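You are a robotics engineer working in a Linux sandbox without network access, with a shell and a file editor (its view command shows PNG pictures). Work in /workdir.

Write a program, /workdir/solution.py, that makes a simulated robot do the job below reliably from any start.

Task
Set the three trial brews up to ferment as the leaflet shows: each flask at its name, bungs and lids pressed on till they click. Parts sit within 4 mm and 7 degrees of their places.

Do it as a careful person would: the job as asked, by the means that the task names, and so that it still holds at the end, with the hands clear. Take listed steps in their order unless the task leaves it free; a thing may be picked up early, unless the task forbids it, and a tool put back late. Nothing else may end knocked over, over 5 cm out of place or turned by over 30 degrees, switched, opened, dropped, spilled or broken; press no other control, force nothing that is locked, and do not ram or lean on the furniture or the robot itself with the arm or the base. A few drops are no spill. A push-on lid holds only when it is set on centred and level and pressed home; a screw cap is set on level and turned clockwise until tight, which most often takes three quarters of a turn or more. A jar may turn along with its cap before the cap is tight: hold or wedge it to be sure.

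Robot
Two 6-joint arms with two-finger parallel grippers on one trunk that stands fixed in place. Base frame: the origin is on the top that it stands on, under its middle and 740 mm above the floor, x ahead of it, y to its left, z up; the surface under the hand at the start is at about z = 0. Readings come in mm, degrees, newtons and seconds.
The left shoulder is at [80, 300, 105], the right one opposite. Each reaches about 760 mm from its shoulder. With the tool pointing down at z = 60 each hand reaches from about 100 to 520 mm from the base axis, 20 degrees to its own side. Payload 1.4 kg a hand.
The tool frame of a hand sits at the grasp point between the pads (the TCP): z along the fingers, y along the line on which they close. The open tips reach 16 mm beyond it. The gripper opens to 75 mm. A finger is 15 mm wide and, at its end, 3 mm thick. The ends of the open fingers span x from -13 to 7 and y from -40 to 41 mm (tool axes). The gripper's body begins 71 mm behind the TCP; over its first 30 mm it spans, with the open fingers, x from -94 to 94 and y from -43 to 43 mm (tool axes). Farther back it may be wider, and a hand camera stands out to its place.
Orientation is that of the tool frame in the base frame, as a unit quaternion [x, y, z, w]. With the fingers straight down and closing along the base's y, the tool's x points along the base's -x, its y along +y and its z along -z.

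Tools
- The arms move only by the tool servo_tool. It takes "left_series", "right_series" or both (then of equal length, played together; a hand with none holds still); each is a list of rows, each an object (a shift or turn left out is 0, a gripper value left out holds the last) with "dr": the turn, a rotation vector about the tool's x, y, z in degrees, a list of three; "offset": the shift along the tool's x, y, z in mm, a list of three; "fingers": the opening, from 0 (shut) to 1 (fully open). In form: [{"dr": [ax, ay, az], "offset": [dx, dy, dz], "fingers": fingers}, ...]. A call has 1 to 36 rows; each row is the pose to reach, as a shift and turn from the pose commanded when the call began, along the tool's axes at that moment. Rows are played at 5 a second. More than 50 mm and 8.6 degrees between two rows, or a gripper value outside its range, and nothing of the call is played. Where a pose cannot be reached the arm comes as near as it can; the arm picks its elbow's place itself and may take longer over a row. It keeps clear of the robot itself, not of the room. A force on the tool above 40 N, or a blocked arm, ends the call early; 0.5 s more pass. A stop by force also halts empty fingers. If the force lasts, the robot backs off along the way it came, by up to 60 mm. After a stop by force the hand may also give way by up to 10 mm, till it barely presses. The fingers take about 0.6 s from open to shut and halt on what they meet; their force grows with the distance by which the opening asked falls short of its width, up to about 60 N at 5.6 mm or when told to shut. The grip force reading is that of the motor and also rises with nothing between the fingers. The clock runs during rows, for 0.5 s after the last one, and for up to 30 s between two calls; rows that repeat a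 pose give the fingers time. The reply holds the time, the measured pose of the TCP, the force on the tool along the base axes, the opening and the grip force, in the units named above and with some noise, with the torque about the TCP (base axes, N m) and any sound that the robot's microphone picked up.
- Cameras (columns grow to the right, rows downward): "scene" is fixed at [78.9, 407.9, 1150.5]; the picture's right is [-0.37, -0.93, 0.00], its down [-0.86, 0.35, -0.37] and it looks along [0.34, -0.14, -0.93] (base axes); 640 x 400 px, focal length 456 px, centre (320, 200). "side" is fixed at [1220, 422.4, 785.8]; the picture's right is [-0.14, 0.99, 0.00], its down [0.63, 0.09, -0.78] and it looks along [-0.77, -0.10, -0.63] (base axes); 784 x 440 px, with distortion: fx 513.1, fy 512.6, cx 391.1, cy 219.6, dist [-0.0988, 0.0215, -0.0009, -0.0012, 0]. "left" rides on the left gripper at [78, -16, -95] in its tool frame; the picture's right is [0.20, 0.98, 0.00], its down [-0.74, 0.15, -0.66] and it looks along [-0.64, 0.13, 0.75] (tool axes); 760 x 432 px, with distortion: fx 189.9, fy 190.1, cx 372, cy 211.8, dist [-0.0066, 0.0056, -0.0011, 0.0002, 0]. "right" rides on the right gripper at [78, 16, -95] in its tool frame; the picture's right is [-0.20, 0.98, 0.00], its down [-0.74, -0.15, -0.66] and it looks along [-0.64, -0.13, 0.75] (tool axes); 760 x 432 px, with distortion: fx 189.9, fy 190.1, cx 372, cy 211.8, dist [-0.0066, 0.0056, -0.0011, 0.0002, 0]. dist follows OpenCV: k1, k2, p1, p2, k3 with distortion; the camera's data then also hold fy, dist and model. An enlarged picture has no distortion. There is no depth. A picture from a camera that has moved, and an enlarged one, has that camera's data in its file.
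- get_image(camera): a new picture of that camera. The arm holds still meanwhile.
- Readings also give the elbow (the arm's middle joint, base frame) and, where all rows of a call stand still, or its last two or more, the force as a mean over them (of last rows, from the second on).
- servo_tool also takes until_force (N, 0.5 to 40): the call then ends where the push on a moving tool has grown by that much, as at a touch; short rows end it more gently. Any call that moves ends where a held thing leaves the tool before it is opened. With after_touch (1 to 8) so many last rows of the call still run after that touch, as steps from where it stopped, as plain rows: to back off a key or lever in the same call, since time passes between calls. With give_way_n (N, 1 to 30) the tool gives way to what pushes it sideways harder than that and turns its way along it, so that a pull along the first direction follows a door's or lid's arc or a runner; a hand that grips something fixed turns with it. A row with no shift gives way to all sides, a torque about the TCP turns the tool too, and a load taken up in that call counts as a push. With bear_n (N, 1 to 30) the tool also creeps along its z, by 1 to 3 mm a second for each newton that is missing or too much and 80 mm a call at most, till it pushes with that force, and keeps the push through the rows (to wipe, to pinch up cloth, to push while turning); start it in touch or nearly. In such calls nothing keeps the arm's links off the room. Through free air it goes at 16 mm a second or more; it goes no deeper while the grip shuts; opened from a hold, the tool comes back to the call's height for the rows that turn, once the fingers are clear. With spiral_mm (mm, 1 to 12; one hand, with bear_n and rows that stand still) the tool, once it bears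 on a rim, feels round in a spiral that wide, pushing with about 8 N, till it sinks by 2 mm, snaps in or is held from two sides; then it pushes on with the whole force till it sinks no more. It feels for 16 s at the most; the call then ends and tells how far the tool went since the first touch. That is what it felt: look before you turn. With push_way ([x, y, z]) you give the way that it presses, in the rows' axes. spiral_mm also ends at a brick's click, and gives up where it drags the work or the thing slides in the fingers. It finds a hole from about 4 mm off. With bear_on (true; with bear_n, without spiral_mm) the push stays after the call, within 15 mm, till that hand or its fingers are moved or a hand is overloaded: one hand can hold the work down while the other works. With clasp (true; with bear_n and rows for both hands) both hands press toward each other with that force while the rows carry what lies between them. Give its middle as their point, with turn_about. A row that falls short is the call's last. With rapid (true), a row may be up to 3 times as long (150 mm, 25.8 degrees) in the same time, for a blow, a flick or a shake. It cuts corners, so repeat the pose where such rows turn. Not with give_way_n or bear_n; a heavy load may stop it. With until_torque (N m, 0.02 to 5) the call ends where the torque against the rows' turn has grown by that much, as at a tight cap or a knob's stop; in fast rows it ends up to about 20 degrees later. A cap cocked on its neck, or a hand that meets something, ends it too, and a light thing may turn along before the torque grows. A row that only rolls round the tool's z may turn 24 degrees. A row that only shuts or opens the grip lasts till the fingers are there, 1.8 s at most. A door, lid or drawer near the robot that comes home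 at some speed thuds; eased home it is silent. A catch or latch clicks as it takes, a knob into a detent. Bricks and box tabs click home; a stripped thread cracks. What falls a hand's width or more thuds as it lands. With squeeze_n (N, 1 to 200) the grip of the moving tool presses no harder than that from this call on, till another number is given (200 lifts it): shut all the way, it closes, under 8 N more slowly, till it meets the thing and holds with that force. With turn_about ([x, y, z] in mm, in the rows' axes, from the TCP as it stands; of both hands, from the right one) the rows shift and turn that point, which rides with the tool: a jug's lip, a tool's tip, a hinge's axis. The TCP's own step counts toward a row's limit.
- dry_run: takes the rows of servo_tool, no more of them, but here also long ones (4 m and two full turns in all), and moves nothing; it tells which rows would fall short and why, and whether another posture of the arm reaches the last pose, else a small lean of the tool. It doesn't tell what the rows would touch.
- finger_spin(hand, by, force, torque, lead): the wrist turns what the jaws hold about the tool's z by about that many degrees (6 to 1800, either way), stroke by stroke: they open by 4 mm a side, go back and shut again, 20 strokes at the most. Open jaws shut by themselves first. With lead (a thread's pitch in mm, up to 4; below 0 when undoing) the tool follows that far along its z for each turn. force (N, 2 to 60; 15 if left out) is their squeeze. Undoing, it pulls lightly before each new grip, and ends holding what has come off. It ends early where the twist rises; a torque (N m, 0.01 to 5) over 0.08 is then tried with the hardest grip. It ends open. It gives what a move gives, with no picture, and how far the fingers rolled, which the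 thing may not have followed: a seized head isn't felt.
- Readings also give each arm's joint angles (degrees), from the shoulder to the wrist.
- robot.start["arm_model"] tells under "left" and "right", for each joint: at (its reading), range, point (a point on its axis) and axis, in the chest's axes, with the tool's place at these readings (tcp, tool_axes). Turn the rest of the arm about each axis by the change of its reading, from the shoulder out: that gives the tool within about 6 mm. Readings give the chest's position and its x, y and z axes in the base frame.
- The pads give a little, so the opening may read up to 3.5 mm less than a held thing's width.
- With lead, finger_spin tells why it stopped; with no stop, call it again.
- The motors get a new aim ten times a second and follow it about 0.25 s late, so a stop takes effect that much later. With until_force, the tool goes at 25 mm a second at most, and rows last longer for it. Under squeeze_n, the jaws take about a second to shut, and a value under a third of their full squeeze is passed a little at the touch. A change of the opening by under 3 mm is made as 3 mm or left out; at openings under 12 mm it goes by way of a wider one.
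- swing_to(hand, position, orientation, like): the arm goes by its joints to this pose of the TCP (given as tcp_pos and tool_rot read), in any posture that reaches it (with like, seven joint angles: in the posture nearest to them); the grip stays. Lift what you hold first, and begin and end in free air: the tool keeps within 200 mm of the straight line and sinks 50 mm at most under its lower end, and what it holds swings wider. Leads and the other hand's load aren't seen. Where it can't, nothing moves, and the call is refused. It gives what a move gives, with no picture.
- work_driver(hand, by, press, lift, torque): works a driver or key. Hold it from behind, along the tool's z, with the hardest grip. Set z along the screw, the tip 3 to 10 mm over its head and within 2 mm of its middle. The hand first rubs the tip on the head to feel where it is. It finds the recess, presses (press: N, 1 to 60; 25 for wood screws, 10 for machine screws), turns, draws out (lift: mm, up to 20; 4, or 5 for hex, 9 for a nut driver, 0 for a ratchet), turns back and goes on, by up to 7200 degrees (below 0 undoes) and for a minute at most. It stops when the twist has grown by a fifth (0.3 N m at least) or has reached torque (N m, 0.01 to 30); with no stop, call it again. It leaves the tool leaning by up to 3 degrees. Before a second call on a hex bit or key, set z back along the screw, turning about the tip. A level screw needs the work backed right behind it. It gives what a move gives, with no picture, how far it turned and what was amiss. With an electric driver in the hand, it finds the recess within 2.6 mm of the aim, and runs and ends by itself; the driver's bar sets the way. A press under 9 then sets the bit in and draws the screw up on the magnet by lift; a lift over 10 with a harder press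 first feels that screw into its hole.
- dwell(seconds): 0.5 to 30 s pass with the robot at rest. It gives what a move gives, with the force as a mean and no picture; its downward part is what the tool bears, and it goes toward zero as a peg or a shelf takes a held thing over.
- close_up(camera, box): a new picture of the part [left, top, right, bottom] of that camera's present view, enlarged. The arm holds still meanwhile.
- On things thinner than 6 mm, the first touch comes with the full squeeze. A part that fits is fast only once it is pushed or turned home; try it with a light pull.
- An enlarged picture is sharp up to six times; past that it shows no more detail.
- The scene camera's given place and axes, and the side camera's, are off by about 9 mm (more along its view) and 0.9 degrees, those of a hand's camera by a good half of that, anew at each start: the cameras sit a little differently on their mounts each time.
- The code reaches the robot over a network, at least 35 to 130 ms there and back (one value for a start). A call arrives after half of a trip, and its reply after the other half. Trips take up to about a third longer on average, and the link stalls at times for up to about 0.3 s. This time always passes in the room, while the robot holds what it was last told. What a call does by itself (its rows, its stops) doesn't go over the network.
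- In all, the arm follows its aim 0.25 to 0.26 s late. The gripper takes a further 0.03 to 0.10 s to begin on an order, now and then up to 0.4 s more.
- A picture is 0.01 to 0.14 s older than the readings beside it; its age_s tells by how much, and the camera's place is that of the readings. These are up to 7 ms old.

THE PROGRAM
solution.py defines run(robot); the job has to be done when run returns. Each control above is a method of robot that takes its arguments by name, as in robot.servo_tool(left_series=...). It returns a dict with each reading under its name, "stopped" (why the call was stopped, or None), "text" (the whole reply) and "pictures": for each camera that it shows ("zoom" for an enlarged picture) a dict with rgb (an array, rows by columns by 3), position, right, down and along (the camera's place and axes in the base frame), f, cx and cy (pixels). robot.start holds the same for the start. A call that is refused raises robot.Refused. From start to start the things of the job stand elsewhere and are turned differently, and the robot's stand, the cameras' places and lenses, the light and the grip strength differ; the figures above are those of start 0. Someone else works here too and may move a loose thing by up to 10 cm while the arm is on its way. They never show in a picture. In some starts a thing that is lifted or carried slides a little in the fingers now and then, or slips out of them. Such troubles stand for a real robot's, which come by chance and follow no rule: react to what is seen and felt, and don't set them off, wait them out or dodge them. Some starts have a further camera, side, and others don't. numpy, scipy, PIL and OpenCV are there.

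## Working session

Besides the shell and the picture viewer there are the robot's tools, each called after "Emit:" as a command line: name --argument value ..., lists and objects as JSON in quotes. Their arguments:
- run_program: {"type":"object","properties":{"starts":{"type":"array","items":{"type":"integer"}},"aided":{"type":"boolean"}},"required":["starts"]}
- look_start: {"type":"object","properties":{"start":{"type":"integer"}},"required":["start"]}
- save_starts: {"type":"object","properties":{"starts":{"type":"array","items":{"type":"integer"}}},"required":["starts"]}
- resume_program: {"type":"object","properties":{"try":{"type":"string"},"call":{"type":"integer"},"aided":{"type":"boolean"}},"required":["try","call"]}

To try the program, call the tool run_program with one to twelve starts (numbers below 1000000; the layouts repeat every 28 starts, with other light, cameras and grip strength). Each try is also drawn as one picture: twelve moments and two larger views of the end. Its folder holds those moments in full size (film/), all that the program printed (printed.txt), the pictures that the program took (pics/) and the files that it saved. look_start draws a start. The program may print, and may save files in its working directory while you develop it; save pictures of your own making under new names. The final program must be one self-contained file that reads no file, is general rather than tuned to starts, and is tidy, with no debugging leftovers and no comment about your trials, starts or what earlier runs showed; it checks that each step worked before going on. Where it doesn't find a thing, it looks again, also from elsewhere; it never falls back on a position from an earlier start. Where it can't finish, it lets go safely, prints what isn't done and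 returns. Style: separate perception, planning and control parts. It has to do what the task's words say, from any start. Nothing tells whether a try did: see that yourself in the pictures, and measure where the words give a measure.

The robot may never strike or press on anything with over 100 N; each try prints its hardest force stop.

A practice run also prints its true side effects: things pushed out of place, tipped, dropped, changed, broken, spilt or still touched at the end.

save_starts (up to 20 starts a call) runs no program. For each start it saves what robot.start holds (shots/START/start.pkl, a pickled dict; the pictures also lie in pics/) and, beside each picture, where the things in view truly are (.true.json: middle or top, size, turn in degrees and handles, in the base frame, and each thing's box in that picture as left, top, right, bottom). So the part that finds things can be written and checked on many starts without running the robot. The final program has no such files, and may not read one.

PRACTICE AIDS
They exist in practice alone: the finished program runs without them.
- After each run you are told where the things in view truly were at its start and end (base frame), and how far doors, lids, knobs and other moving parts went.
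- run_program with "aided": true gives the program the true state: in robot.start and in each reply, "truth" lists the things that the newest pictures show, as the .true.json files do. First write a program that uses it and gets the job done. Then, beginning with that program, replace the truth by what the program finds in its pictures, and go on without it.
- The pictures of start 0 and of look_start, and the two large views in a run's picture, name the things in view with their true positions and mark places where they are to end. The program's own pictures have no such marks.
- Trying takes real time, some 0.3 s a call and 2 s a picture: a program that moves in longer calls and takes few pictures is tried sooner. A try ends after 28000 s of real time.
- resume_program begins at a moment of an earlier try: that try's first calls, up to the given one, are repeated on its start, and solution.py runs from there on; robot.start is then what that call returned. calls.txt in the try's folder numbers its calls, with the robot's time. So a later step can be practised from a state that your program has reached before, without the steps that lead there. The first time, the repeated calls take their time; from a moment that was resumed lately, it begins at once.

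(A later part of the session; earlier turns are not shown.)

```bash
cd /workdir; for r in 106 105; do n=$(grep -n "FAIL" runs/077_start$r/log.txt | head -1 | cut -d: -f1); sed -n "$((n-26)),$((n+16))p" runs/077_start$r/log.txt | cut -c1-170 | grep -v " bear "; echo; done
```

```text
 chose ('plum', 'plum') 0.77 [766.4 416.8]
 [167 t158] park R 1.22
 [167 t158] take L plum h12/p85 on stand
  [168] round scene st tu pl ci gi wa 
  [170] round left pl ci 
  [172] round left pl 
  [173] left plum 43/43 at [766.3 416.5  -0.4] tilt 0.1
  [174] glide miss [ 1.1 -2.8 -1.9] z 142.1
  [175] come_in miss [-0.8  0.2 -3.4] z 139.2
  [176] left plum 44/48 at [766.2 416.9  -0.4] tilt 0.1
  [177] come_in miss [ 1.  -1.5  0.6] z 143.2
  [178] left plum 44/46 at [766.2 417.   -0.4] tilt 0.0
  [179] shut 37.4 55.0
  [180] left plum 49/49 at [143.4   0.9  11.1] tilt 0.2 w 37.4
  T 181 plum w 771 435 78 0
  T 182 plum w 771 434 85 1
  [184] glide miss [  0.2  -2.1 -10.3] z 163.1
  [185] left plum 49/49 at [143.4   1.   11. ] tilt 1.3 w 37.4
  [189] glide miss [-0.3 -1.1 -6.9] z 176.5
  [190] left plum 49/49 at [143.4   1.   11. ] tilt 1.2 w 37.4
 [190 t183] put L on stand
  leaving 0.61 h-23/p85
  [191] round scene st tu ci gi wa 
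  T 194 plum w 684 301 75 49
  !! 194 ['stopped (left hand): the held thing left the tool; the commanded pose is now the measured one']
  true []
  FAIL put stopped (left hand): the held thing left the tool; the commanded pose is now the measured one
[194 t187] recover stopped (left hand): the held thing left the tool; the commanded pose is now the measured one
 [195 t187] find plum
  [197] fit plum [650. 277.] (0.13, 162)
  [198] fit plum [647. 273.] (0.14, 217)
  [199] fit plum [630. 220.] (0.11, 217)
  [200] fit plum [578. 235.] (0.09, 212)
  [201] fit cider [968. 729.] (0.06, 133)
  [202] fit cider [935. 762.] (0.04, 175)
  again scene plum False [725.6 347.9]
  [203] right plum NO 26/21 at [725.6 347.9   0. ] tilt 0.0
  [205] fit plum [569. 191.] (0.13, 270)
  [206] fit plum [524. 176.] (0.13, 269)
  [207] fit plum [560. 138.] (0.12, 270)
  [208] fit ginger [963. 519.] (0.17, 232)
  [209] fit ginger [955. 566.] (0.2, 234)
  [210] fit ginger [1017.  496.] (0.21, 257)

  [156] round left pl 
  [158] round left pl 
  [159] left plum 49/49 at [721.8 385.7  -0.2] tilt 0.1
  [160] glide miss [-1.   0.7 -1.8] z 146.5
  [161] come_in miss [-0.5  0.  -3.2] z 139.7
  [162] left plum 44/45 at [721.8 385.9  -0.2] tilt 0.1
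  [163] come_in miss [-0.7  0.7 -0.8] z 142.0
  [164] left plum 48/48 at [721.8 386.1  -0.2] tilt 0.1
  T 165 plum w 719 387 78 0
  [165] shut 37.0 50.0
  slid False 26 40 28 25 39 30 29 23 30 19 24 24
  [167] left plum 39/38 at [132.2   1.5  50.1] tilt 0.3 w 37.0
  T 169 plum w 716 386 79 1
  T 170 plum w 717 386 89 1
  [172] glide miss [-0.8 -0.5 -9. ] z 162.2
  slid False 29 41 28 21 41 29 22 25 30 17 26 22
  [174] left plum 39/40 at [132.2   1.5  50.2] tilt 1.0 w 37.0
  [178] glide miss [-1.5 -0.5 -6.4] z 174.8
  slid False 26 40 23 23 42 32 23 22 29 18 28 21
  [180] left plum 41/42 at [132.1   1.5  50.3] tilt 1.1 w 37.0
 [180 t177] put L on stand
  leaving 0.67 h-20/p69
  [181] round scene st ho tu ci gi 
  T 184 plum w 653 338 78 0
  !! 184 ['stopped (left hand): the held thing left the tool; the commanded pose is now the measured one']
  true [('flask', [653, 338, 78], -142, 0)]
  FAIL put stopped (left hand): the held thing left the tool; the commanded pose is now the measured one
[184 t182] recover stopped (left hand): the held thing left the tool; the commanded pose is now the measured one
 [185 t183] find plum
  [187] fit plum [600. 315.] (0.19, 127)
  [188] fit ginger [-108. -195.] (0.2, 109)
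  again scene plum False [686.  344.2]
  again right plum False [686.  344.2]
  [190] left plum 37/42 at [644.5 337.2   0. ] tilt 0.1
[190 t183] place plum:pl cider:ci
 chose ('plum', 'plum') 1.02 [644.5 337.2]
 [190 t183] park R 1.22
 [190 t183] take L plum h0/p50 on stand
  [192] round scene st ho ci gi 
  [194] round left 
  [196] round left 
  [197] left plum 27/63 at [654.4 338.4   0. ] tilt 0.0
  [198] glide miss [-2.1  1.3 -3.3] z 150.1
```

```bash
cd /workdir; wc -l src/*; cat src/j_handle.py
```

```text
   226 src/a_base.py
   396 src/b_shapes.py
   197 src/c_edges.py
   227 src/d_world.py
   253 src/e_eyes.py
   272 src/f_find.py
   218 src/g_plan.py
   316 src/h_grips.py
   201 src/i_control.py
   361 src/j_handle.py
   208 src/k_task.py
  2875 total
# ======================================================================================
# CONTROL: taking, placing and pressing, guided by the cameras
# ======================================================================================

class Lost(Failure):
    """A thing isn't where it was thought to be."""

    def __init__(self, thing):
        super().__init__(f"the {thing.kind} isn't where it was")
        self.thing = thing


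class Handler:
    """Handles things with one arm."""

    # Pushes, as shares of the force that clicks, with twists in degrees: to get a thing in, and home.
    EASING = [(0.3, 0), (0.4, 4), (0.45, -4)]
    PRESSING = [(0.4, 0), (0.7, 0), (0.95, 0), (1, 5), (1.05, -5), (1.1, 6), (1.1, -6),
                (0.4, 0), (0.9, 0), (1.1, 6), (1.15, -6), (1.18, 7)]
    SETTLING = [(2, 0), (5, 2), (8, -2), (11, 0)]          # the same in N, for what only has to slide down
    AIMS = (0, 1.5, -1.5, 0, 3, -3)
    # How much farther than its opening the hand's camera sees a thing that is truly centred.
    SEEN_FARTHER = {"bung": -1.0, "lid": 1.2, "tube": 1.6}

    def __init__(self, arm, finder, planner):
        self.arm, self.finder, self.planner = arm, finder, planner
        self.eyes, self.world, self.hand = finder.eyes, arm.world, arm.hand
        self.camera = self.eyes.cameras[arm.side]
        self.refuge = None          # while the hand is among things: a pose in free air straight behind it
        self.origin = None          # the seat that the held thing came from
        self.clicks = 0             # how many had been heard when it was taken

    @property
    def load(self):
        return self.world.carried(self.hand)

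    @property
    def clicked(self):
        """Whether there has been a click since the last thing was taken."""
        return self.arm.link.clicks > self.clicks

    # ---------------------------------------------------------------- looking

    def look_about(self, camera):
        """Calibrates by the things in view, and sees to it that none of them has been moved."""
        picture = self.eyes.take(camera)
        seen = self.eyes.look_round(camera, picture)
        for thing in self.finder.strayed(camera, picture):
            if thing not in seen and not self.eyes.look(camera, [thing]):
                was = thing.pose
                if self.finder.find_again(thing, self.eyes.overhead) and np.abs(thing.pose - was)[:2, 3].max() > 8:
                    raise Failure(f"the {thing.kind} has been moved")

    def watch(self, *bodies):
        """Measures bodies with the hand's camera, or else with another."""
        unseen = self._unseen(bodies)
        if unseen:
            raise Lost(unseen[0])

    def _watch_at(self, seat, thing):
        """Measures a thing and its seat. A second base of the seat may be hidden."""
        for body in self._unseen([*seat.bases, thing]):
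            if body in (seat.base, thing):
                raise Lost(body)

    def _unseen(self, bodies):
        for camera in (self.camera, *self.eyes.fixed):
            seen = self.eyes.look(camera, bodies)
            bodies = [body for body in bodies if body not in seen]
        return bodies

    # ---------------------------------------------------------------- through the air

    def withdraw(self):
        """Goes back to free air."""
        refuge, self.refuge = self.refuge, None
        if refuge is not None:
            self.arm.bias = np.zeros(6)
            try:
                self.arm.glide(refuge)
            except Failure:
                self.arm.back_off((refuge - self.hand.pose)[:3, 3], 0.15)
        self.arm.synchronise()

    def _router(self):
        load = None if self.load is None else apply(self.load.local, self.load.shape.skin)
        sway = 0 if self.load is not None and self.load.kind in VESSELS else 25 * DEG
        return Router(Clearance(self.world, self.hand, self.hand.opening, load=load), self.eyes.rng, sway)

    def travel(self, goal, short=0):
        """Goes through free air to a goal, or stops short of it by so many steps."""
        self.withdraw()
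        router = self._router()
        corners = router.way(self.hand.pose, goal)
        stances = np.concatenate([router.line(a, b, 8)[1:] for a, b in itertools.pairwise(corners)])
        if len(stances) > 1.5 * short:
            self.arm.follow(router.poses(stances[:len(stances) - short]), 0.7 if router.sway else 0.45)

    def approach(self, goal):
        """Goes to where a function says, asking it again after a look from near by."""
        self.look_about(self.eyes.overhead)
        self.travel(goal(), short=10)
        self.look_about(self.camera)
        if self.load is not None:
            self.watch(self.load)
        self.travel(goal())
        self.look_about(self.camera)

    def park(self, bearing):
        """Draws the hand in, high up, as near to a bearing (counted outwards) as there is room."""
        self.withdraw()
        router = self._router()
        spots, lean = [(220, 310), (320, 330), (400, 330), (400, 260), (130, 340)], (42 * DEG, 0)
        if self.load is not None:
            spots, lean = [(460, 230), (460, 290), (460, 350), *spots[3::-1]], tool_angles(self.hand.pose)[1:]
        stances = np.array([(self.hand.kinematics.sign * (bearing + change * DEG), *spot, 0, *lean)
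                            for change in sorted(range(-120, 121, 10), key=abs) for spot in spots])
        poses = router.poses(stances)
        gaps, room = router.clearance.judge(poses)
        free = poses[(gaps > 30) & (room > 4 * DEG)]
        distances = np.linalg.norm((free - self.hand.pose)[:, :3, 3], axis=1)
        for index in dict.fromkeys([0, distances.argmin()] if len(free) else []):
            with contextlib.suppress(Failure):
                return self.travel(free[index]) if distances[index] > 25 else None
        raise Failure("there is no room to park the arm")

    # ---------------------------------------------------------------- taking

    def take(self, thing, grip, seat):
        """Grips a thing, and lifts it unless it is on the seat that it is to go to."""
        hold = HOLDS[thing.kind]
        self.withdraw()
        self.arm.open(hold.opening)
        self.approach(lambda: shifted(grip.at(thing.pose), grip.away))
        self.watch(thing)
        self.refuge = self.hand.pose
        self.arm.glide(shifted(grip.at(thing.pose), 0.35 * grip.away))
        for allowed in (2, 2, 2.5, 3, 4):
            goal = grip.at(thing.pose)
            self.arm.come_in(goal, shifted(goal, 0.25 * grip.away))
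            self.watch(thing)
            if np.linalg.norm((grip.at(thing.pose) - self.hand.pose)[:3, 3]) < allowed:
                self._grasp(thing, hold)
                return None if self._is_on(seat) else self._lift(grip)
        raise Failure(f"the hand doesn't get to the {thing.kind}")

    def _grasp(self, thing, hold):
        self.origin, self.clicks = present_seat(thing), self.arm.link.clicks
        self.arm.shut(hold.squeeze)
        self.world.attach(thing, self.hand)
        self.world.loosen(thing, spread((1.5, 1.5, 0.7), (1, 1, 3)))
        if not self.has_hold() or self._unseen([thing]):
            self.world.attach(thing, self.origin.base)
            self.arm.open(hold.opening)
            raise Lost(thing)
        self.arm.push = hold.weight * UP
        self.refuge = shifted(self.hand.pose, (self.origin.hover + 15) * UP)

    def _is_on(self, seat):
        return self.clicked or seat.holds(self.load)

    def _lift(self, grip):
        """Draws the held thing out of its seat in steps, keeping it centred, till it is seen to be clear."""
        thing, seat, self.arm.bias = self.load, self.origin, np.zeros(6)
        for height in [*np.arange(16, seat.mouth, 16), seat.hover, seat.hover + 10, seat.hover + 25]:
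            self.arm.glide(grip.over(seat, height))
            self.eyes.look(self.camera, seat.bases)
            self.watch(thing)
            if seat.height(thing) > seat.hover - 8:
                self.refuge = None
                return
        raise Failure(f"the {thing.kind} doesn't come out")

    def has_hold(self):
        width = HOLDS[self.load.kind].width
        return 0.7 * width - 3 < self.hand.opening < width + 4

    # ---------------------------------------------------------------- placing

    def put(self, seat):
        """Sets the held thing on a seat and lets go."""
        thing = self.load
        grips = self.planner.leaving(self.hand, thing, seat)
        try:
            if grips.score.max() < 0:
                raise Failure(f"the {thing.kind} can't be set down as it is held")
            aimed = seat if self._is_on(seat) else self._enter(seat, grips.best(thing))
            way = self._fasten(aimed, grips.sweep(thing)) if seat.press else 0
            if thing.kind == "bung" and self.clicked:
                self._wring(seat, grips, way)
        except Failure:
            if not self.clicked:
                raise
        self._let_go(seat, grips.nearest(thing, self.hand.pose))

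    def confirm(self, thing, seat):
        """Draws the hand back, and makes sure that a thing sits on its seat, unless it has dropped out of sight."""
        self.withdraw()
        if not seat.drop:
            self._watch_at(seat, thing)
            for camera in self.eyes.fixed:
                if not seat.holds(thing):
                    self.eyes.look(camera, [*seat.bases, thing])
            if not seat.holds(thing) or (seat.press and not self.clicked):
                raise Failure(f"the {thing.kind} doesn't sit as it should")
            self.world.settle(thing, seat)

    def _enter(self, seat, grip):
        """Gets the thing into its opening, trying nearer and farther, which a camera tells worst. Gives the aim."""
        thing, ahead = self.load, turn(2, grip.heading)[:, 0]
        self.approach(lambda: grip.over(seat, seat.hover + 4))
        for camera in self.eyes.fixed:
            self.eyes.look(camera, [*seat.bases, thing])
        for shift in self.AIMS:
            aimed = seat.aimed((shift + self.SEEN_FARTHER.get(thing.kind, 0)) * ahead)
            self._watch_at(seat, thing)
            self._align(aimed, grip, seat.mouth, 14.0)
            self.refuge = grip.over(seat, seat.hover + 4)
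            if self._lower(aimed, grip):
                return aimed
            self._relieve()
            self.withdraw()
        raise Failure(f"the {thing.kind} catches on the way in")

    def _align(self, seat, grip, mouth, margin):
        """Brings those of the thing's tips that aren't in yet to rest just above their openings."""
        thing = self.load
        for allowed in (0.7, 0.7, 0.8, 0.9, 1.1, 1.3, 1.6, 2.0):
            height = mouth + margin
            self.arm.come_in(grip.over(seat, height), grip.over(seat, height + 10))
            self._watch_at(seat, thing)
            margin = min(6 + abs(seat.height(thing) - height), 14)
            misses = (seat.offsets(thing) - seat.course(height))[seat.mouths <= mouth, :2]
            if margin < 8.5 and np.linalg.norm(misses, axis=1).max() < allowed + seat.leeway:
                return
        raise Failure(f"the {thing.kind} doesn't come to rest over its place")

    def _descend(self, seat, grip, bottom):
        """Goes down in steps; tells whether the thing kept up."""
        thing = self.load
        top = seat.height(thing)
        for height in np.linspace(top, bottom, int(abs(top - bottom) / 12) + 2)[1:]:
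            self.arm.glide(grip.over(seat, height), 0.08)
            self.eyes.look(self.camera, [*seat.bases, thing])
            if seat.height(thing) > max(height + 5, seat.mouths.min() - 3):
                return False
        return True

    def _lower(self, seat, grip):
        """Tells whether the thing went in."""
        thing = self.load
        for mouth in seat.mouths[seat.mouths < seat.mouth]:
            if not self._descend(seat, grip, mouth + 16):
                return False
            self._align(seat, grip, mouth, 7.0)
        if not self._descend(seat, grip, seat.rest):
            return False
        if seat.press:
            return any(self._push(seat, grip, share * seat.press, twist) or seat.height(thing) < 0.6 * seat.mouth
                       for share, twist in self.EASING)
        for force, twist in self.SETTLING * (not seat.rest):
            self._push(seat, grip, force, twist)
            if seat.height(thing) < (1.5 if seat.base else 4):
                break
        return seat.height(thing) < seat.rest + 5

    def _push(self, seat, grip, force, twist):
        """Presses on the thing, keeping it centred and level. Tells whether it has clicked."""
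        thing, self.arm.bias = self.load, np.zeros(6)
        with contextlib.suppress(Stopped):
            self.arm.press(force, grip.over(seat, max(seat.height(thing), 0), twist * DEG))
        self.eyes.look(self.camera, [*seat.bases, thing])
        return self.clicked

    def _fasten(self, seat, grips):
        """Presses till it clicks. A thing may not take hold as it is turned, so each of the grips is tried.

        Gives the way that it was turned last: 1, -1, or 0 if not at all.
        """
        thing, tried, way = self.load, [], 0
        for grip in grips:
            if tried and not self.clicked:
                way = int(np.sign(wrap(grip.heading - tried[-1])))
                self._swivel(seat, grip, 2.5)
            for share, twist in self.PRESSING * (grip.heading not in tried):
                if self.clicked or self._push(seat, grip, share * seat.press, twist):
                    return way
                if seat.height(thing) < 1.5 and share >= seat.sure:
                    break
            tried.append(grip.heading)
        return way

    def _swivel(self, seat, grip, lift):
        """Turns to another grip without pressing."""
        self._relieve()
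        self.arm.glide(grip.over(seat, seat.height(self.load) + lift), 0.25)
        self.refuge = grip.over(seat, seat.hover + 4)
        self.eyes.look(self.camera, [*seat.bases, self.load])

    def _wring(self, seat, grips, way):
        """A bung may click with one side only. Turned on under a load that keeps its flask still, it comes home."""
        pair = grips.span(self.load, self.hand.pose)
        for count, sense in enumerate((way or 1) * np.array([1, -1, -1, 1])):
            if (count or not way) and np.linalg.norm(seat.offsets(self.load)[0, :2]) < 1.1:
                return
            start, end = pair[::sense]
            self._swivel(seat, start, 0)
            for twist in np.linspace(0, np.degrees(wrap(end.heading - start.heading)), 4):
                self._push(seat, start, 0.9 * seat.press, twist)

    def _relieve(self):
        if self.arm.push[2] < 0:
            self.arm.bear(0, rows=4)

    def _let_go(self, seat, grip):
        thing = self.load
        with contextlib.suppress(Stopped):
            self.arm.bear(0, rows=5)
        self.arm.open(HOLDS[thing.kind].opening)
        self.world.attach(thing, seat.base)
        place = seat.local if seat.drop else shifted(thing.local, -seat.height(thing) * UP)
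        self.world.reset(thing, place, seat.base, spread(2, 2))
        self.refuge = shifted(self.hand.pose, grip.away)

    def put_aside(self):
        """Sets a held thing back into what it came from, or else on the bench."""
        thing = self.load
        if thing is None:
            return None
        seats = [*self.planner.bench_seats(thing, [self.hand])[:20], self.origin]
        for seat in sorted(seats, key=lambda seat: seat.base is None):
            if self.planner.leaving(self.hand, thing, seat).score.max() >= 0:
                self.put(seat)
                return self.confirm(thing, seat)
        raise Failure(f"there is no place to set the {thing.kind} down")

    def set_down(self):
        """As a last resort, lowers a held thing onto whatever is below it, and lets go."""
        thing = self.load
        if thing is None:
            return
        clearance = self._router().clearance
        depths = np.arange(0, self.hand.pose[2, 3], 2)
        gaps, _ = clearance.judge(shifted(self.hand.pose, -depths[:, None] * UP))
        with contextlib.suppress(Failure):
            self.arm.glide(shifted(self.hand.pose, -depths[np.argmax(gaps <= 0)] * UP))
            self.arm.bear(0)
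        self.arm.open(HOLDS[thing.kind].opening)
        self.world.attach(thing, None)
        self.refuge = self.hand.pose @ frame(-50 * UP)

    def notice_drop(self):
        """If the fingers have lost what they held, it is taken to be on the bench below; gives it."""
        thing = self.load
        if thing is None or self.has_hold():
            return None
        self.world.reset(thing, upright(thing.pose[:3, 3] * (1, 1, 0)), None, Finder.ON_BENCH)
        self.arm.push = np.zeros(3)
        return thing
```

```bash
cd /workdir; cat src/k_task.py; cat tools/build.sh; cat tools/debug.py
```

```text
# ======================================================================================
# TASK
# ======================================================================================

AIRLOCKED = ("plum", "cider")
# The leaflet's steps in their order. Each is a list of (kind of thing, brew that it is for), in any order.
LEAFLET = [[(name, name) for name in VESSELS[::-1]],
           [("bung", name) for name in BREWS[::-1]],
           *([(kind, name) for name in AIRLOCKED] for kind in ("cup", "float", "lid")),
           [("tube", "ginger")]]
LOOKOUT = np.array([0, -20, -10, -12, 0, 0]) * DEG
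# Bearings of the left and the right arm, counted outwards, for looking past them and with them.
BEARINGS = np.array([(70, -30), (-30, 30), (25, 0), (110, 70)]) * DEG
PARKED = 70 * DEG


class Job:
    TRIES = 6

    def __init__(self, robot):
        self.link, self.world = Link(robot), World()
        arms = [Arm(self.link, self.world, side) for side in self.world.hands]
        self.eyes = Eyes(self.link, self.world)
        self.finder, self.planner = Finder(self.eyes), Planner(self.world)
        self.handlers = {arm.hand: Handler(arm, self.finder, self.planner) for arm in arms}
        self.placed = {}

    # ---------------------------------------------------------------- finding

    def wake(self):
        """Raises the arms over everything that may stand on the bench, and sets the cameras up."""
        for camera in self.eyes.fixed:
            self.eyes.balance_colours(camera, self.eyes.take(camera))
        for hand, handler in self.handlers.items():
            handler.arm.synchronise()
            handler.arm.open(OPEN)
            handler.arm.back_off(max(225 - hand.home[2], 10) * UP, 0.4)
            handler.arm.follow_postures(np.linspace(hand.posture, LOOKOUT + hand.posture * np.eye(6)[0], 20), 0.6)
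            self.eyes.balance_colours(handler.camera, self.eyes.take(handler.camera))
            self.eyes.find_fingers(handler.camera)

    def lookouts(self):
        """Yields with the arms turned one way after another."""
        for bearings in BEARINGS:
            for handler, bearing in zip(self.handlers.values(), bearings):
                with contextlib.suppress(Failure):
                    handler.park(bearing)
            yield

    def survey(self):
        """Finds all things: from overhead where they show plainly, and else with any camera and in any part."""
        def search(cameras, least_view):
            for camera in cameras:
                if self.finder.missing():
                    self.finder.search(camera, least_view)
            self.world.fence = Fence(self.world)

        search([self.eyes.overhead], 0.8)
        for count, _ in enumerate(self.lookouts(), 1):
            search([self.eyes.overhead], 0.8 - 0.1 * count)
            for handler in self.handlers.values():
                self.eyes.look_round(handler.camera, self.eyes.take(handler.camera))
            if count >= 3 and not self.finder.missing():
                return
        self.finder.doubt_holder()
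        for _ in self.lookouts():
            search(self.eyes.cameras.values(), 0.3)
            if not self.finder.missing():
                return
        raise Failure("not found: " + ", ".join(self.finder.missing()))

    def find(self, thing):
        """Finds a thing that was lost from sight, with any camera and the arms in any place."""
        for _ in itertools.chain([None], self.lookouts()):
            if any(self.finder.trace(thing, camera) for camera in self.eyes.cameras.values()):
                return
        raise Failure(f"the {thing.kind} can't be found")

    # ---------------------------------------------------------------- placing

    def seat(self, kind, name):
        if kind in VESSELS:
            return well_seat(self.world.one("stand"), name)
        if kind == "bung":
            return bung_seat(self.placed[name, name])
        if kind == "cup":
            return cup_seat(self.placed["bung", name])
        if kind == "tube":
            return TubeSeat(self.placed["bung", name], self.placed["water", "water"])
        return (float_seat if kind == "float" else lid_seat)(self.placed["cup", name])

    def spare(self, kind, name):
        """The things that can fill a target: the one that is in it but not fast, or else those in no target."""
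        spare = [thing for thing in self.world.all(kind) if thing not in self.placed.values()]
        return ([thing for thing in spare if thing.parent is self.seat(kind, name).base]
                or [thing for thing in spare if thing.root.kind != "stand"])

    def choose(self, targets):
        """A target and a transfer to it; else a transfer that brings a thing nearer, and no target."""
        for self.world.daring in (0.0, 0.5, 1.0):
            for target in targets:
                transfer = self.planner.direct(self.spare(*target), self.seat(*target))
                if transfer:
                    return target, transfer
            for target in targets:
                for thing in self.spare(*target):
                    transfer = self.planner.ferry(thing, self.seat(*target))
                    if transfer:
                        return None, transfer
        raise Failure(f"no arm can bring the {targets[0][0]} to its place")

    def place(self, targets):
        """Fills one of the targets, or gets nearer to that."""
        target, transfer = self.choose(targets)
        handler = self.handlers[transfer.hand]
        for other in self.handlers.values():
            if other is not handler:
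                with contextlib.suppress(Failure):
                    other.park(PARKED)
        self.insist(handler, lambda: handler.load or handler.take(transfer.thing, transfer.grip, transfer.seat))
        self.insist(handler, lambda: handler.put(transfer.seat))
        if target and handler.clicked:
            self.placed[target] = transfer.thing
        handler.confirm(transfer.thing, transfer.seat)
        if target:
            self.check_float(handler, transfer.thing)
            self.placed[target] = transfer.thing

    def insist(self, handler, action):
        """Does something, and again after a failure as long as the hand keeps its hold."""
        for _ in range(2):
            try:
                return action()
            except Failure as failure:
                if handler.load is None or not handler.has_hold():
                    raise
                self.recover(failure)
        return action()

    def check_float(self, handler, thing):
        """A float is hidden in its cup, but for a look from above."""
        if thing.kind == "float":
            for bearing in BEARINGS[:, 0]:
                with contextlib.suppress(Failure):
                    handler.park(bearing)
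                seen = self.eyes.sees_float(self.eyes.overhead, thing.parent)
                if seen:
                    return
                if seen is not None and self.finder.find_again(thing, self.eyes.overhead):
                    raise Failure("the float has fallen beside its cup")

    def recover(self, failure):
        lost = [failure.thing] if isinstance(failure, Lost) else []
        for handler in self.handlers.values():
            lost.append(handler.notice_drop())
            handler.withdraw()
        for thing in filter(None, dict.fromkeys(lost)):
            if thing.held:
                self.handlers[thing.parent].watch(thing)
            else:
                self.find(thing)
        self.placed = {target: thing for target, thing in self.placed.items() if thing.parent}

    def step(self, targets):
        """Does one step of the leaflet."""
        trouble = None
        for _ in range(self.TRIES + len(targets)):
            try:
                if trouble:
                    self.recover(trouble)
                for handler in self.handlers.values():
                    handler.put_aside()
                self.place([target for target in targets if target not in self.placed])
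                trouble, self.world.berth, self.planner.whim = None, 0.0, 0.0
            except (Failure, np.linalg.LinAlgError) as failure:
                trouble, self.planner.whim = failure, 0.5 * bool(trouble)
            if all(target in self.placed for target in targets):
                return
        raise trouble or Failure("too many tries")

    def work(self):
        if not self.world.things:
            self.wake()
            self.survey()
        for targets in LEAFLET:
            if any(target not in self.placed for target in targets):
                self.step(targets)

    def leave(self):
        """Lets go of what is held, and takes the hands clear."""
        for handler in self.handlers.values():
            for action in (handler.notice_drop, handler.put_aside, handler.put_aside, handler.set_down,
                           lambda: handler.park(PARKED)):
                with contextlib.suppress(Failure):
                    action()

    def undone(self):
        return [f"{kind} ({name})" for targets in LEAFLET for kind, name in targets if (kind, name) not in self.placed]


def run(robot):
    job = Job(robot)
    try:
        job.work()
    except Failure as failure:
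        print(f"Stopped, because {failure}. Not in place: {', '.join(job.undone())}.")
    finally:
        job.leave()
#!/bin/bash
# build.sh final | build.sh STOP [RESUME [extra.py]]
cd /workdir
cat src/[a-y]_*.py > solution.py
if [ "$1" != final ]; then
  printf '\nSTOP=%s; RESUME="%s"; EXTRA=None\n' "${1:-None}" "$2" >> solution.py
  cat tools/debug.py $3 >> solution.py
fi
python3 -m py_compile solution.py


# ---- development only ----
import pickle, time, traceback, os
np.set_printoptions(precision=1, suppress=True, linewidth=200)
_LOG = open('log.txt', 'w'); _T0 = time.time(); _DEPTH = [0]; _NOTES = []
def log(*a): print(' ' * _DEPTH[0] + ' '.join(str(x) for x in a), file=_LOG, flush=True)
_WAS = {}
class Spy:
    def __init__(s, robot): s.r = robot; s.start = robot.start; s.Refused = robot.Refused; s.n = 0; s.t = 0; s.truth = robot.start.get('truth'); s.last = robot.start; s.wait = 0
    def __getattr__(s, name):
        def call(**kw):
            s.n += 1; t = time.time(); r = getattr(s.r, name)(**kw); s.wait += time.time() - t
            if 'time_s' in r: s.t = r['time_s']; s.last = r
            if r.get('truth'):
                s.truth = r['truth']
                for t in s.truth:
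                    if t['name'].endswith(('flask', 'jar', 'stand')) and (t['name'].endswith('stand') or 60 < t['centre'][2] < 90):
                        v = (*[round(c) for c in t['centre']], t['tilt'])
                        if _WAS.get(t['name']) != v: _WAS[t['name']] = v; log('T', s.n, t['name'][:6], *v)
            odd = [l for l in r.get('text', '').split('\n') if any(w in l.lower() for w in ('heard', 'short', 'stopped', 'left the'))]
            if odd: log('!!', s.n, odd)
            return r
        return call
def _name(x):
    if isinstance(x, Body): return x.kind
    if isinstance(x, Seat): return 'on ' + (x.base.kind if x.base else 'bench')
    if isinstance(x, (list, tuple)) and x and isinstance(x[0], Body): return '+'.join(b.kind for b in x)
    if isinstance(x, list) and x and isinstance(x[0], tuple): return ' '.join(a + ':' + b[:2] for a, b in x)
    if isinstance(x, (str, int, bool, Exception)): return str(x)
    if isinstance(x, float): return f'{x:.2f}'
    if isinstance(x, Grip): return f'h{np.degrees(x.heading):.0f}/p{np.degrees(tool_angles(x.tool)[1]):.0f}'
    return ''
def trace(cls, name, after=None):
    f = getattr(cls, name)
    def g(self, *a, **k):
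        if after is None: log(f'[{SPY.n} t{SPY.t:.0f}]', name, *([self.hand.side[0].upper()] if cls is Handler else []), *[_name(x) for x in a]); _DEPTH[0] += 1
        try: r = f(self, *a, **k)
        except Failure as e:
            if not hasattr(e, 'logged'): e.logged = 1; log('FAIL', name, e); _NOTES.append(f'{SPY.n} {name}: {str(e)[:70]}')
            raise
        finally:
            if after is None: _DEPTH[0] -= 1
        if after: after(self, r, *a, **k)
        return r
    setattr(cls, name, g)
def _miss(name):
    def f(self, r, goal, *a, **k):
        h = self.hand; log(f'[{SPY.n}]', name, 'miss', h.pose[:3, 3] - goal[:3, 3], 'z', round(h.pose[2, 3], 1))
    return f
trace(Arm, 'glide', _miss('glide')); trace(Arm, 'come_in', _miss('come_in'))
for _n in ('bear', 'press'): trace(Arm, _n, lambda s, r, push, *a, _n=_n, **k: log(f'[{SPY.n}]', _n, round(float(push), 1), s.hand.pose[:3, 3], 'F', SPY.last[s.side + '_force']))
trace(Arm, 'shut', lambda s, r, *a: log(f'[{SPY.n}] shut', s.hand.opening, SPY.last[s.side + '_finger_force']))
_Q = []; _MOVES = []; QUIET = False
_play = Arm._play
def play(self, commands, *a, **k):
    before = self.hand.read.copy(); held = self.world.carried(self.hand); prev = self.hand.command.copy()
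    try: r = _play(self, commands, *a, **k)
    except Stopped:
        K = self.kinematics; gap = lambda c, q: np.linalg.norm((K.forward(c) - K.forward(q))[:3, 3]).round()
        log('lead from', gap(prev, before), 'to', gap(commands[-1], self.hand.read), np.degrees(commands[-1] - self.hand.read), 'planned', np.degrees(K.lag_for(self.hand.read, self.push)), 'F', SPY.last[self.side + '_force']); raise
    _MOVES.append(dict(n=SPY.n, side=self.side, before=before, read=self.hand.read.copy(), cmds=np.vstack([prev, commands]), push=self.push.copy(), held=held and held.kind, bias=self.bias.copy(), by=traceback.extract_stack()[-2].name))
    return r
Arm._play = play
_sight = Eyes.sight
def sight(self, *a, **k):
    s = _sight(self, *a, **k); _Q.append('-' if s is None else f'{s.quality * 100:.0f}'); return s
Eyes.sight = sight
_LINE = []; _SEAT = [None]
def _tracked(self, ok, camera, picture, body): _LINE.append(f"{body.kind}{'' if ok else ' NO'} {'/'.join(_Q[-2:])}")
trace(Eyes, 'track', _tracked)
_HEAD = [0]
def _hf(seat, b):
    if b.held: _HEAD[0] = tool_angles(b.parent.pose)[0]
    return turn(2, -_HEAD[0]) @ seat.pose[:3, :3]
def _looked(self, r, camera, bodies, slack=None):
    if _LINE:
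        b, seat = bodies[-1], _SEAT[0]
        where = (('off', *(seat.offsets(b) @ _hf(seat, b).T), 'tilt', np.degrees(_hf(seat, b) @ (inverse(seat.pose) @ b.pose)[:3, 2])[:2]) if seat is not None and b not in seat.bases else ('at', b.local[:3, 3], 'tilt', round(np.degrees(tilt_of(b.pose)), 1)))
        log(f'[{SPY.n}]', camera.kind, ', '.join(_LINE), *where, *(['w', b.parent.opening] if b.held else []))
    _LINE.clear()
trace(Eyes, 'look', _looked)
trace(Eyes, 'look_round', lambda s, r, camera, picture: log(f'[{SPY.n}] round', camera.kind, ''.join(b.kind[:2] + ' ' for b in r)))
trace(Eyes, '_find_slid', lambda s, r, *a: (log('slid', r, *_Q[-12:]), _Q.__delitem__(slice(-12, None))))
trace(Eyes, 'find_fingers', lambda s, r, camera: log('fingers', camera.kind, r))
trace(Eyes, 'sees_float', lambda s, r, *a: log('float seen', r))
trace(Finder, '_fit', lambda s, r, camera, picture, kind, pose, *a: log(f'[{SPY.n}] fit', kind, pose[:2, 3].round(), None if r is None else (round(float(r.quality), 2), r.count)))
trace(Finder, 'search', lambda s, r, *a: log('missing', s.missing()))
trace(Finder, 'strayed', lambda s, r, camera, picture: r and log('strayed', camera.kind, [(b.kind, b.pose[:2, 3].round()) for b in r]))
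trace(Finder, 'find_again', lambda s, r, thing, camera: log('again', camera.kind, thing.kind, r, thing.pose[:2, 3]))
def _true(thing): return [(t['name'][-5:], [int(v) for v in t['centre']], int(t['yaw']), t['tilt']) for t in SPY.truth or [] if np.linalg.norm(np.array(t['centre'][:2]) - thing.pose[:2, 3]) < 45]
_put = Handler.put
def put(self, seat):
    _SEAT[0] = seat; thing = self.load
    try: return _put(self, seat)
    finally:
        _SEAT[0] = None
        if SPY.truth: log('true', _true(thing))
Handler.put = put
trace(Planner, 'leaving', lambda s, r, hand, thing, seat: thing.held and log('leaving', round(r.score.max(), 2), _name(r.best(thing))))
trace(Job, 'choose', lambda s, r, *a: log('chose', r[0], round(r[1].score, 2), r[1].thing.pose[:2, 3]))
for _n in ('park', 'take', 'put', '_lower', '_fasten', '_wring', '_let_go', 'confirm'): trace(Handler, _n)
for _n in ('survey', 'place', 'recover', 'find'): trace(Job, _n)
class _P(pickle.Pickler):
    def persistent_id(s, o):
        if o is SPY: return 'robot'
        for k, v in SHAPES.items():
            if o is v: return 'shape:' + k
        if isinstance(o, type) and globals().get(o.__name__) is o: return 'class:' + o.__name__
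        if isinstance(o, np.ndarray) and o.ndim == 3 and o.shape[0] > 100: return 'none'
class _U(pickle.Unpickler):
    def persistent_load(s, p): return SPY if p == 'robot' else None if p == 'none' else SHAPES[p[6:]] if p[:6] == 'shape:' else globals()[p[6:]]
_JOB = []
def _save(self, r, *a):
    with open(f'ck_{SPY.n}.pkl', 'wb') as f: _P(f).dump(self)
    log(f'== checkpoint {SPY.n} placed {len(self.placed)} real {time.time() - _T0:.0f} wait {SPY.wait:.0f}'); _JOB[:] = [self]
    if STOP is not None and len(self.placed) >= STOP: Job.leave = lambda s: None; raise SystemExit
_KIND = {'flask stand':'stand','cider flask':'cider','plum wine flask':'plum','ginger beer flask':'ginger','catch jar':'water','airlock cup':'cup','airlock float':'float','bored bung':'bung','airlock lid':'lid','airlock holder':'holder','blow-off tube':'tube','leaflet':'leaflet'}
def _surveyed(self, r):
    T = SPY.get_image(camera='scene').get('truth') or []; out = []
    for t in T + [t for t in SPY.start.get('truth') or [] if t['name'] not in [u['name'] for u in T]]:
        k = _KIND[t['name']]; B = self.world.all(k)
        if not B: continue
        e = [apply(b.pose, b.shape.middle)[:2] - t['centre'][:2] for b in B]; i = np.argmin(np.linalg.norm(e, axis=1))
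        out.append((k, e[i], (np.degrees(yaw_of(B[i].pose)) - t['yaw'] + 90) % 180 - 90))
    if out:
        m = np.median([e for _, e, _ in out], axis=0); print('survey', SPY.n, 'shift', m.round(), [(k, (e - m).round().tolist(), round(y)) for k, e, y in out if np.linalg.norm(e - m) > 12 or k == 'leaflet'])
trace(Job, 'survey', _surveyed); trace(Job, 'survey', _save); trace(Job, 'place', _save)
def _verdict():
    T = SPY.get_image(camera='scene')['truth']; of = lambda n: [t for t in T if n in t['name']]
    st = of('stand')[0]; S = inverse(upright((*st['centre'][:2], 0), st['yaw'] * DEG)); out = []
    def rel(t, x, z): return ','.join(f'{v:.0f}' for v in apply(S, t['centre']) - (x, 6, z)).replace('-0', '0') + (f'/t{t["tilt"]}' if t['tilt'] else '')
    for v, n, z in (('cider', 'cider', 85.5), ('plum', 'plum', 85.5), ('ginger', 'ginger', 85.5), ('water', 'jar', 65.5)):
        x = WELLS[v][0]; out.append(v[:2].upper() + ' ' + ' '.join(rel(t, x, z) for t in of(n)))
        for k, z in (('bung', 161), ('cup', 195), ('float', 203), ('lid', 235)):
            out += [k[0] + rel(t, x, z) for t in of(k) if np.hypot(*(apply(S, t['centre'])[:2] - (x, 6))) < 20]
    return ' '.join(out) + ' TUBE ' + ' '.join(rel(t, 108.7, 142) for t in of('tube'))
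_run = run
def run(robot):
    global SPY
    SPY = Spy(robot)
    try:
        if RESUME:
            SPY.n = int(RESUME.split('_')[-1][:-4]); job = _U(open(RESUME, 'rb')).load()
            for H in job.handlers.values(): H.clicks = job.link.clicks; job.planner.__dict__.update(whim=0., rng=np.random.default_rng(0))
            (EXTRA or Job.work)(job); job.leave()
        else: _run(SPY)
    except SystemExit: pass
    except Exception: log(''.join(l for l in traceback.format_exc().splitlines(True) if ', in g' not in l and '^^' not in l and 'r = f(' not in l)); print(traceback.format_exc().strip().split('\n')[-1])
    if SPY.truth:
        try: print(_verdict())
        except Exception as e: print('no verdict', repr(e))
    if _JOB and _JOB[0].placed:
        J = _JOB[0]; print('own', ' '.join(f"{n[:2]} {','.join(f'{v:.1f}' for v in (J.placed[n, n].local[:2, 3] - WELLS[n][:2]))}" for n in VESSELS if (n, n) in J.placed))
    pickle.dump(_MOVES, open('moves.pkl', 'wb'))
    print(f'placed {len(_JOB[0].placed) if _JOB else 0} calls {SPY.n} sim {SPY.t:.0f} real {time.time() - _T0:.0f} wait {SPY.wait:.0f}', _NOTES[:8])
```

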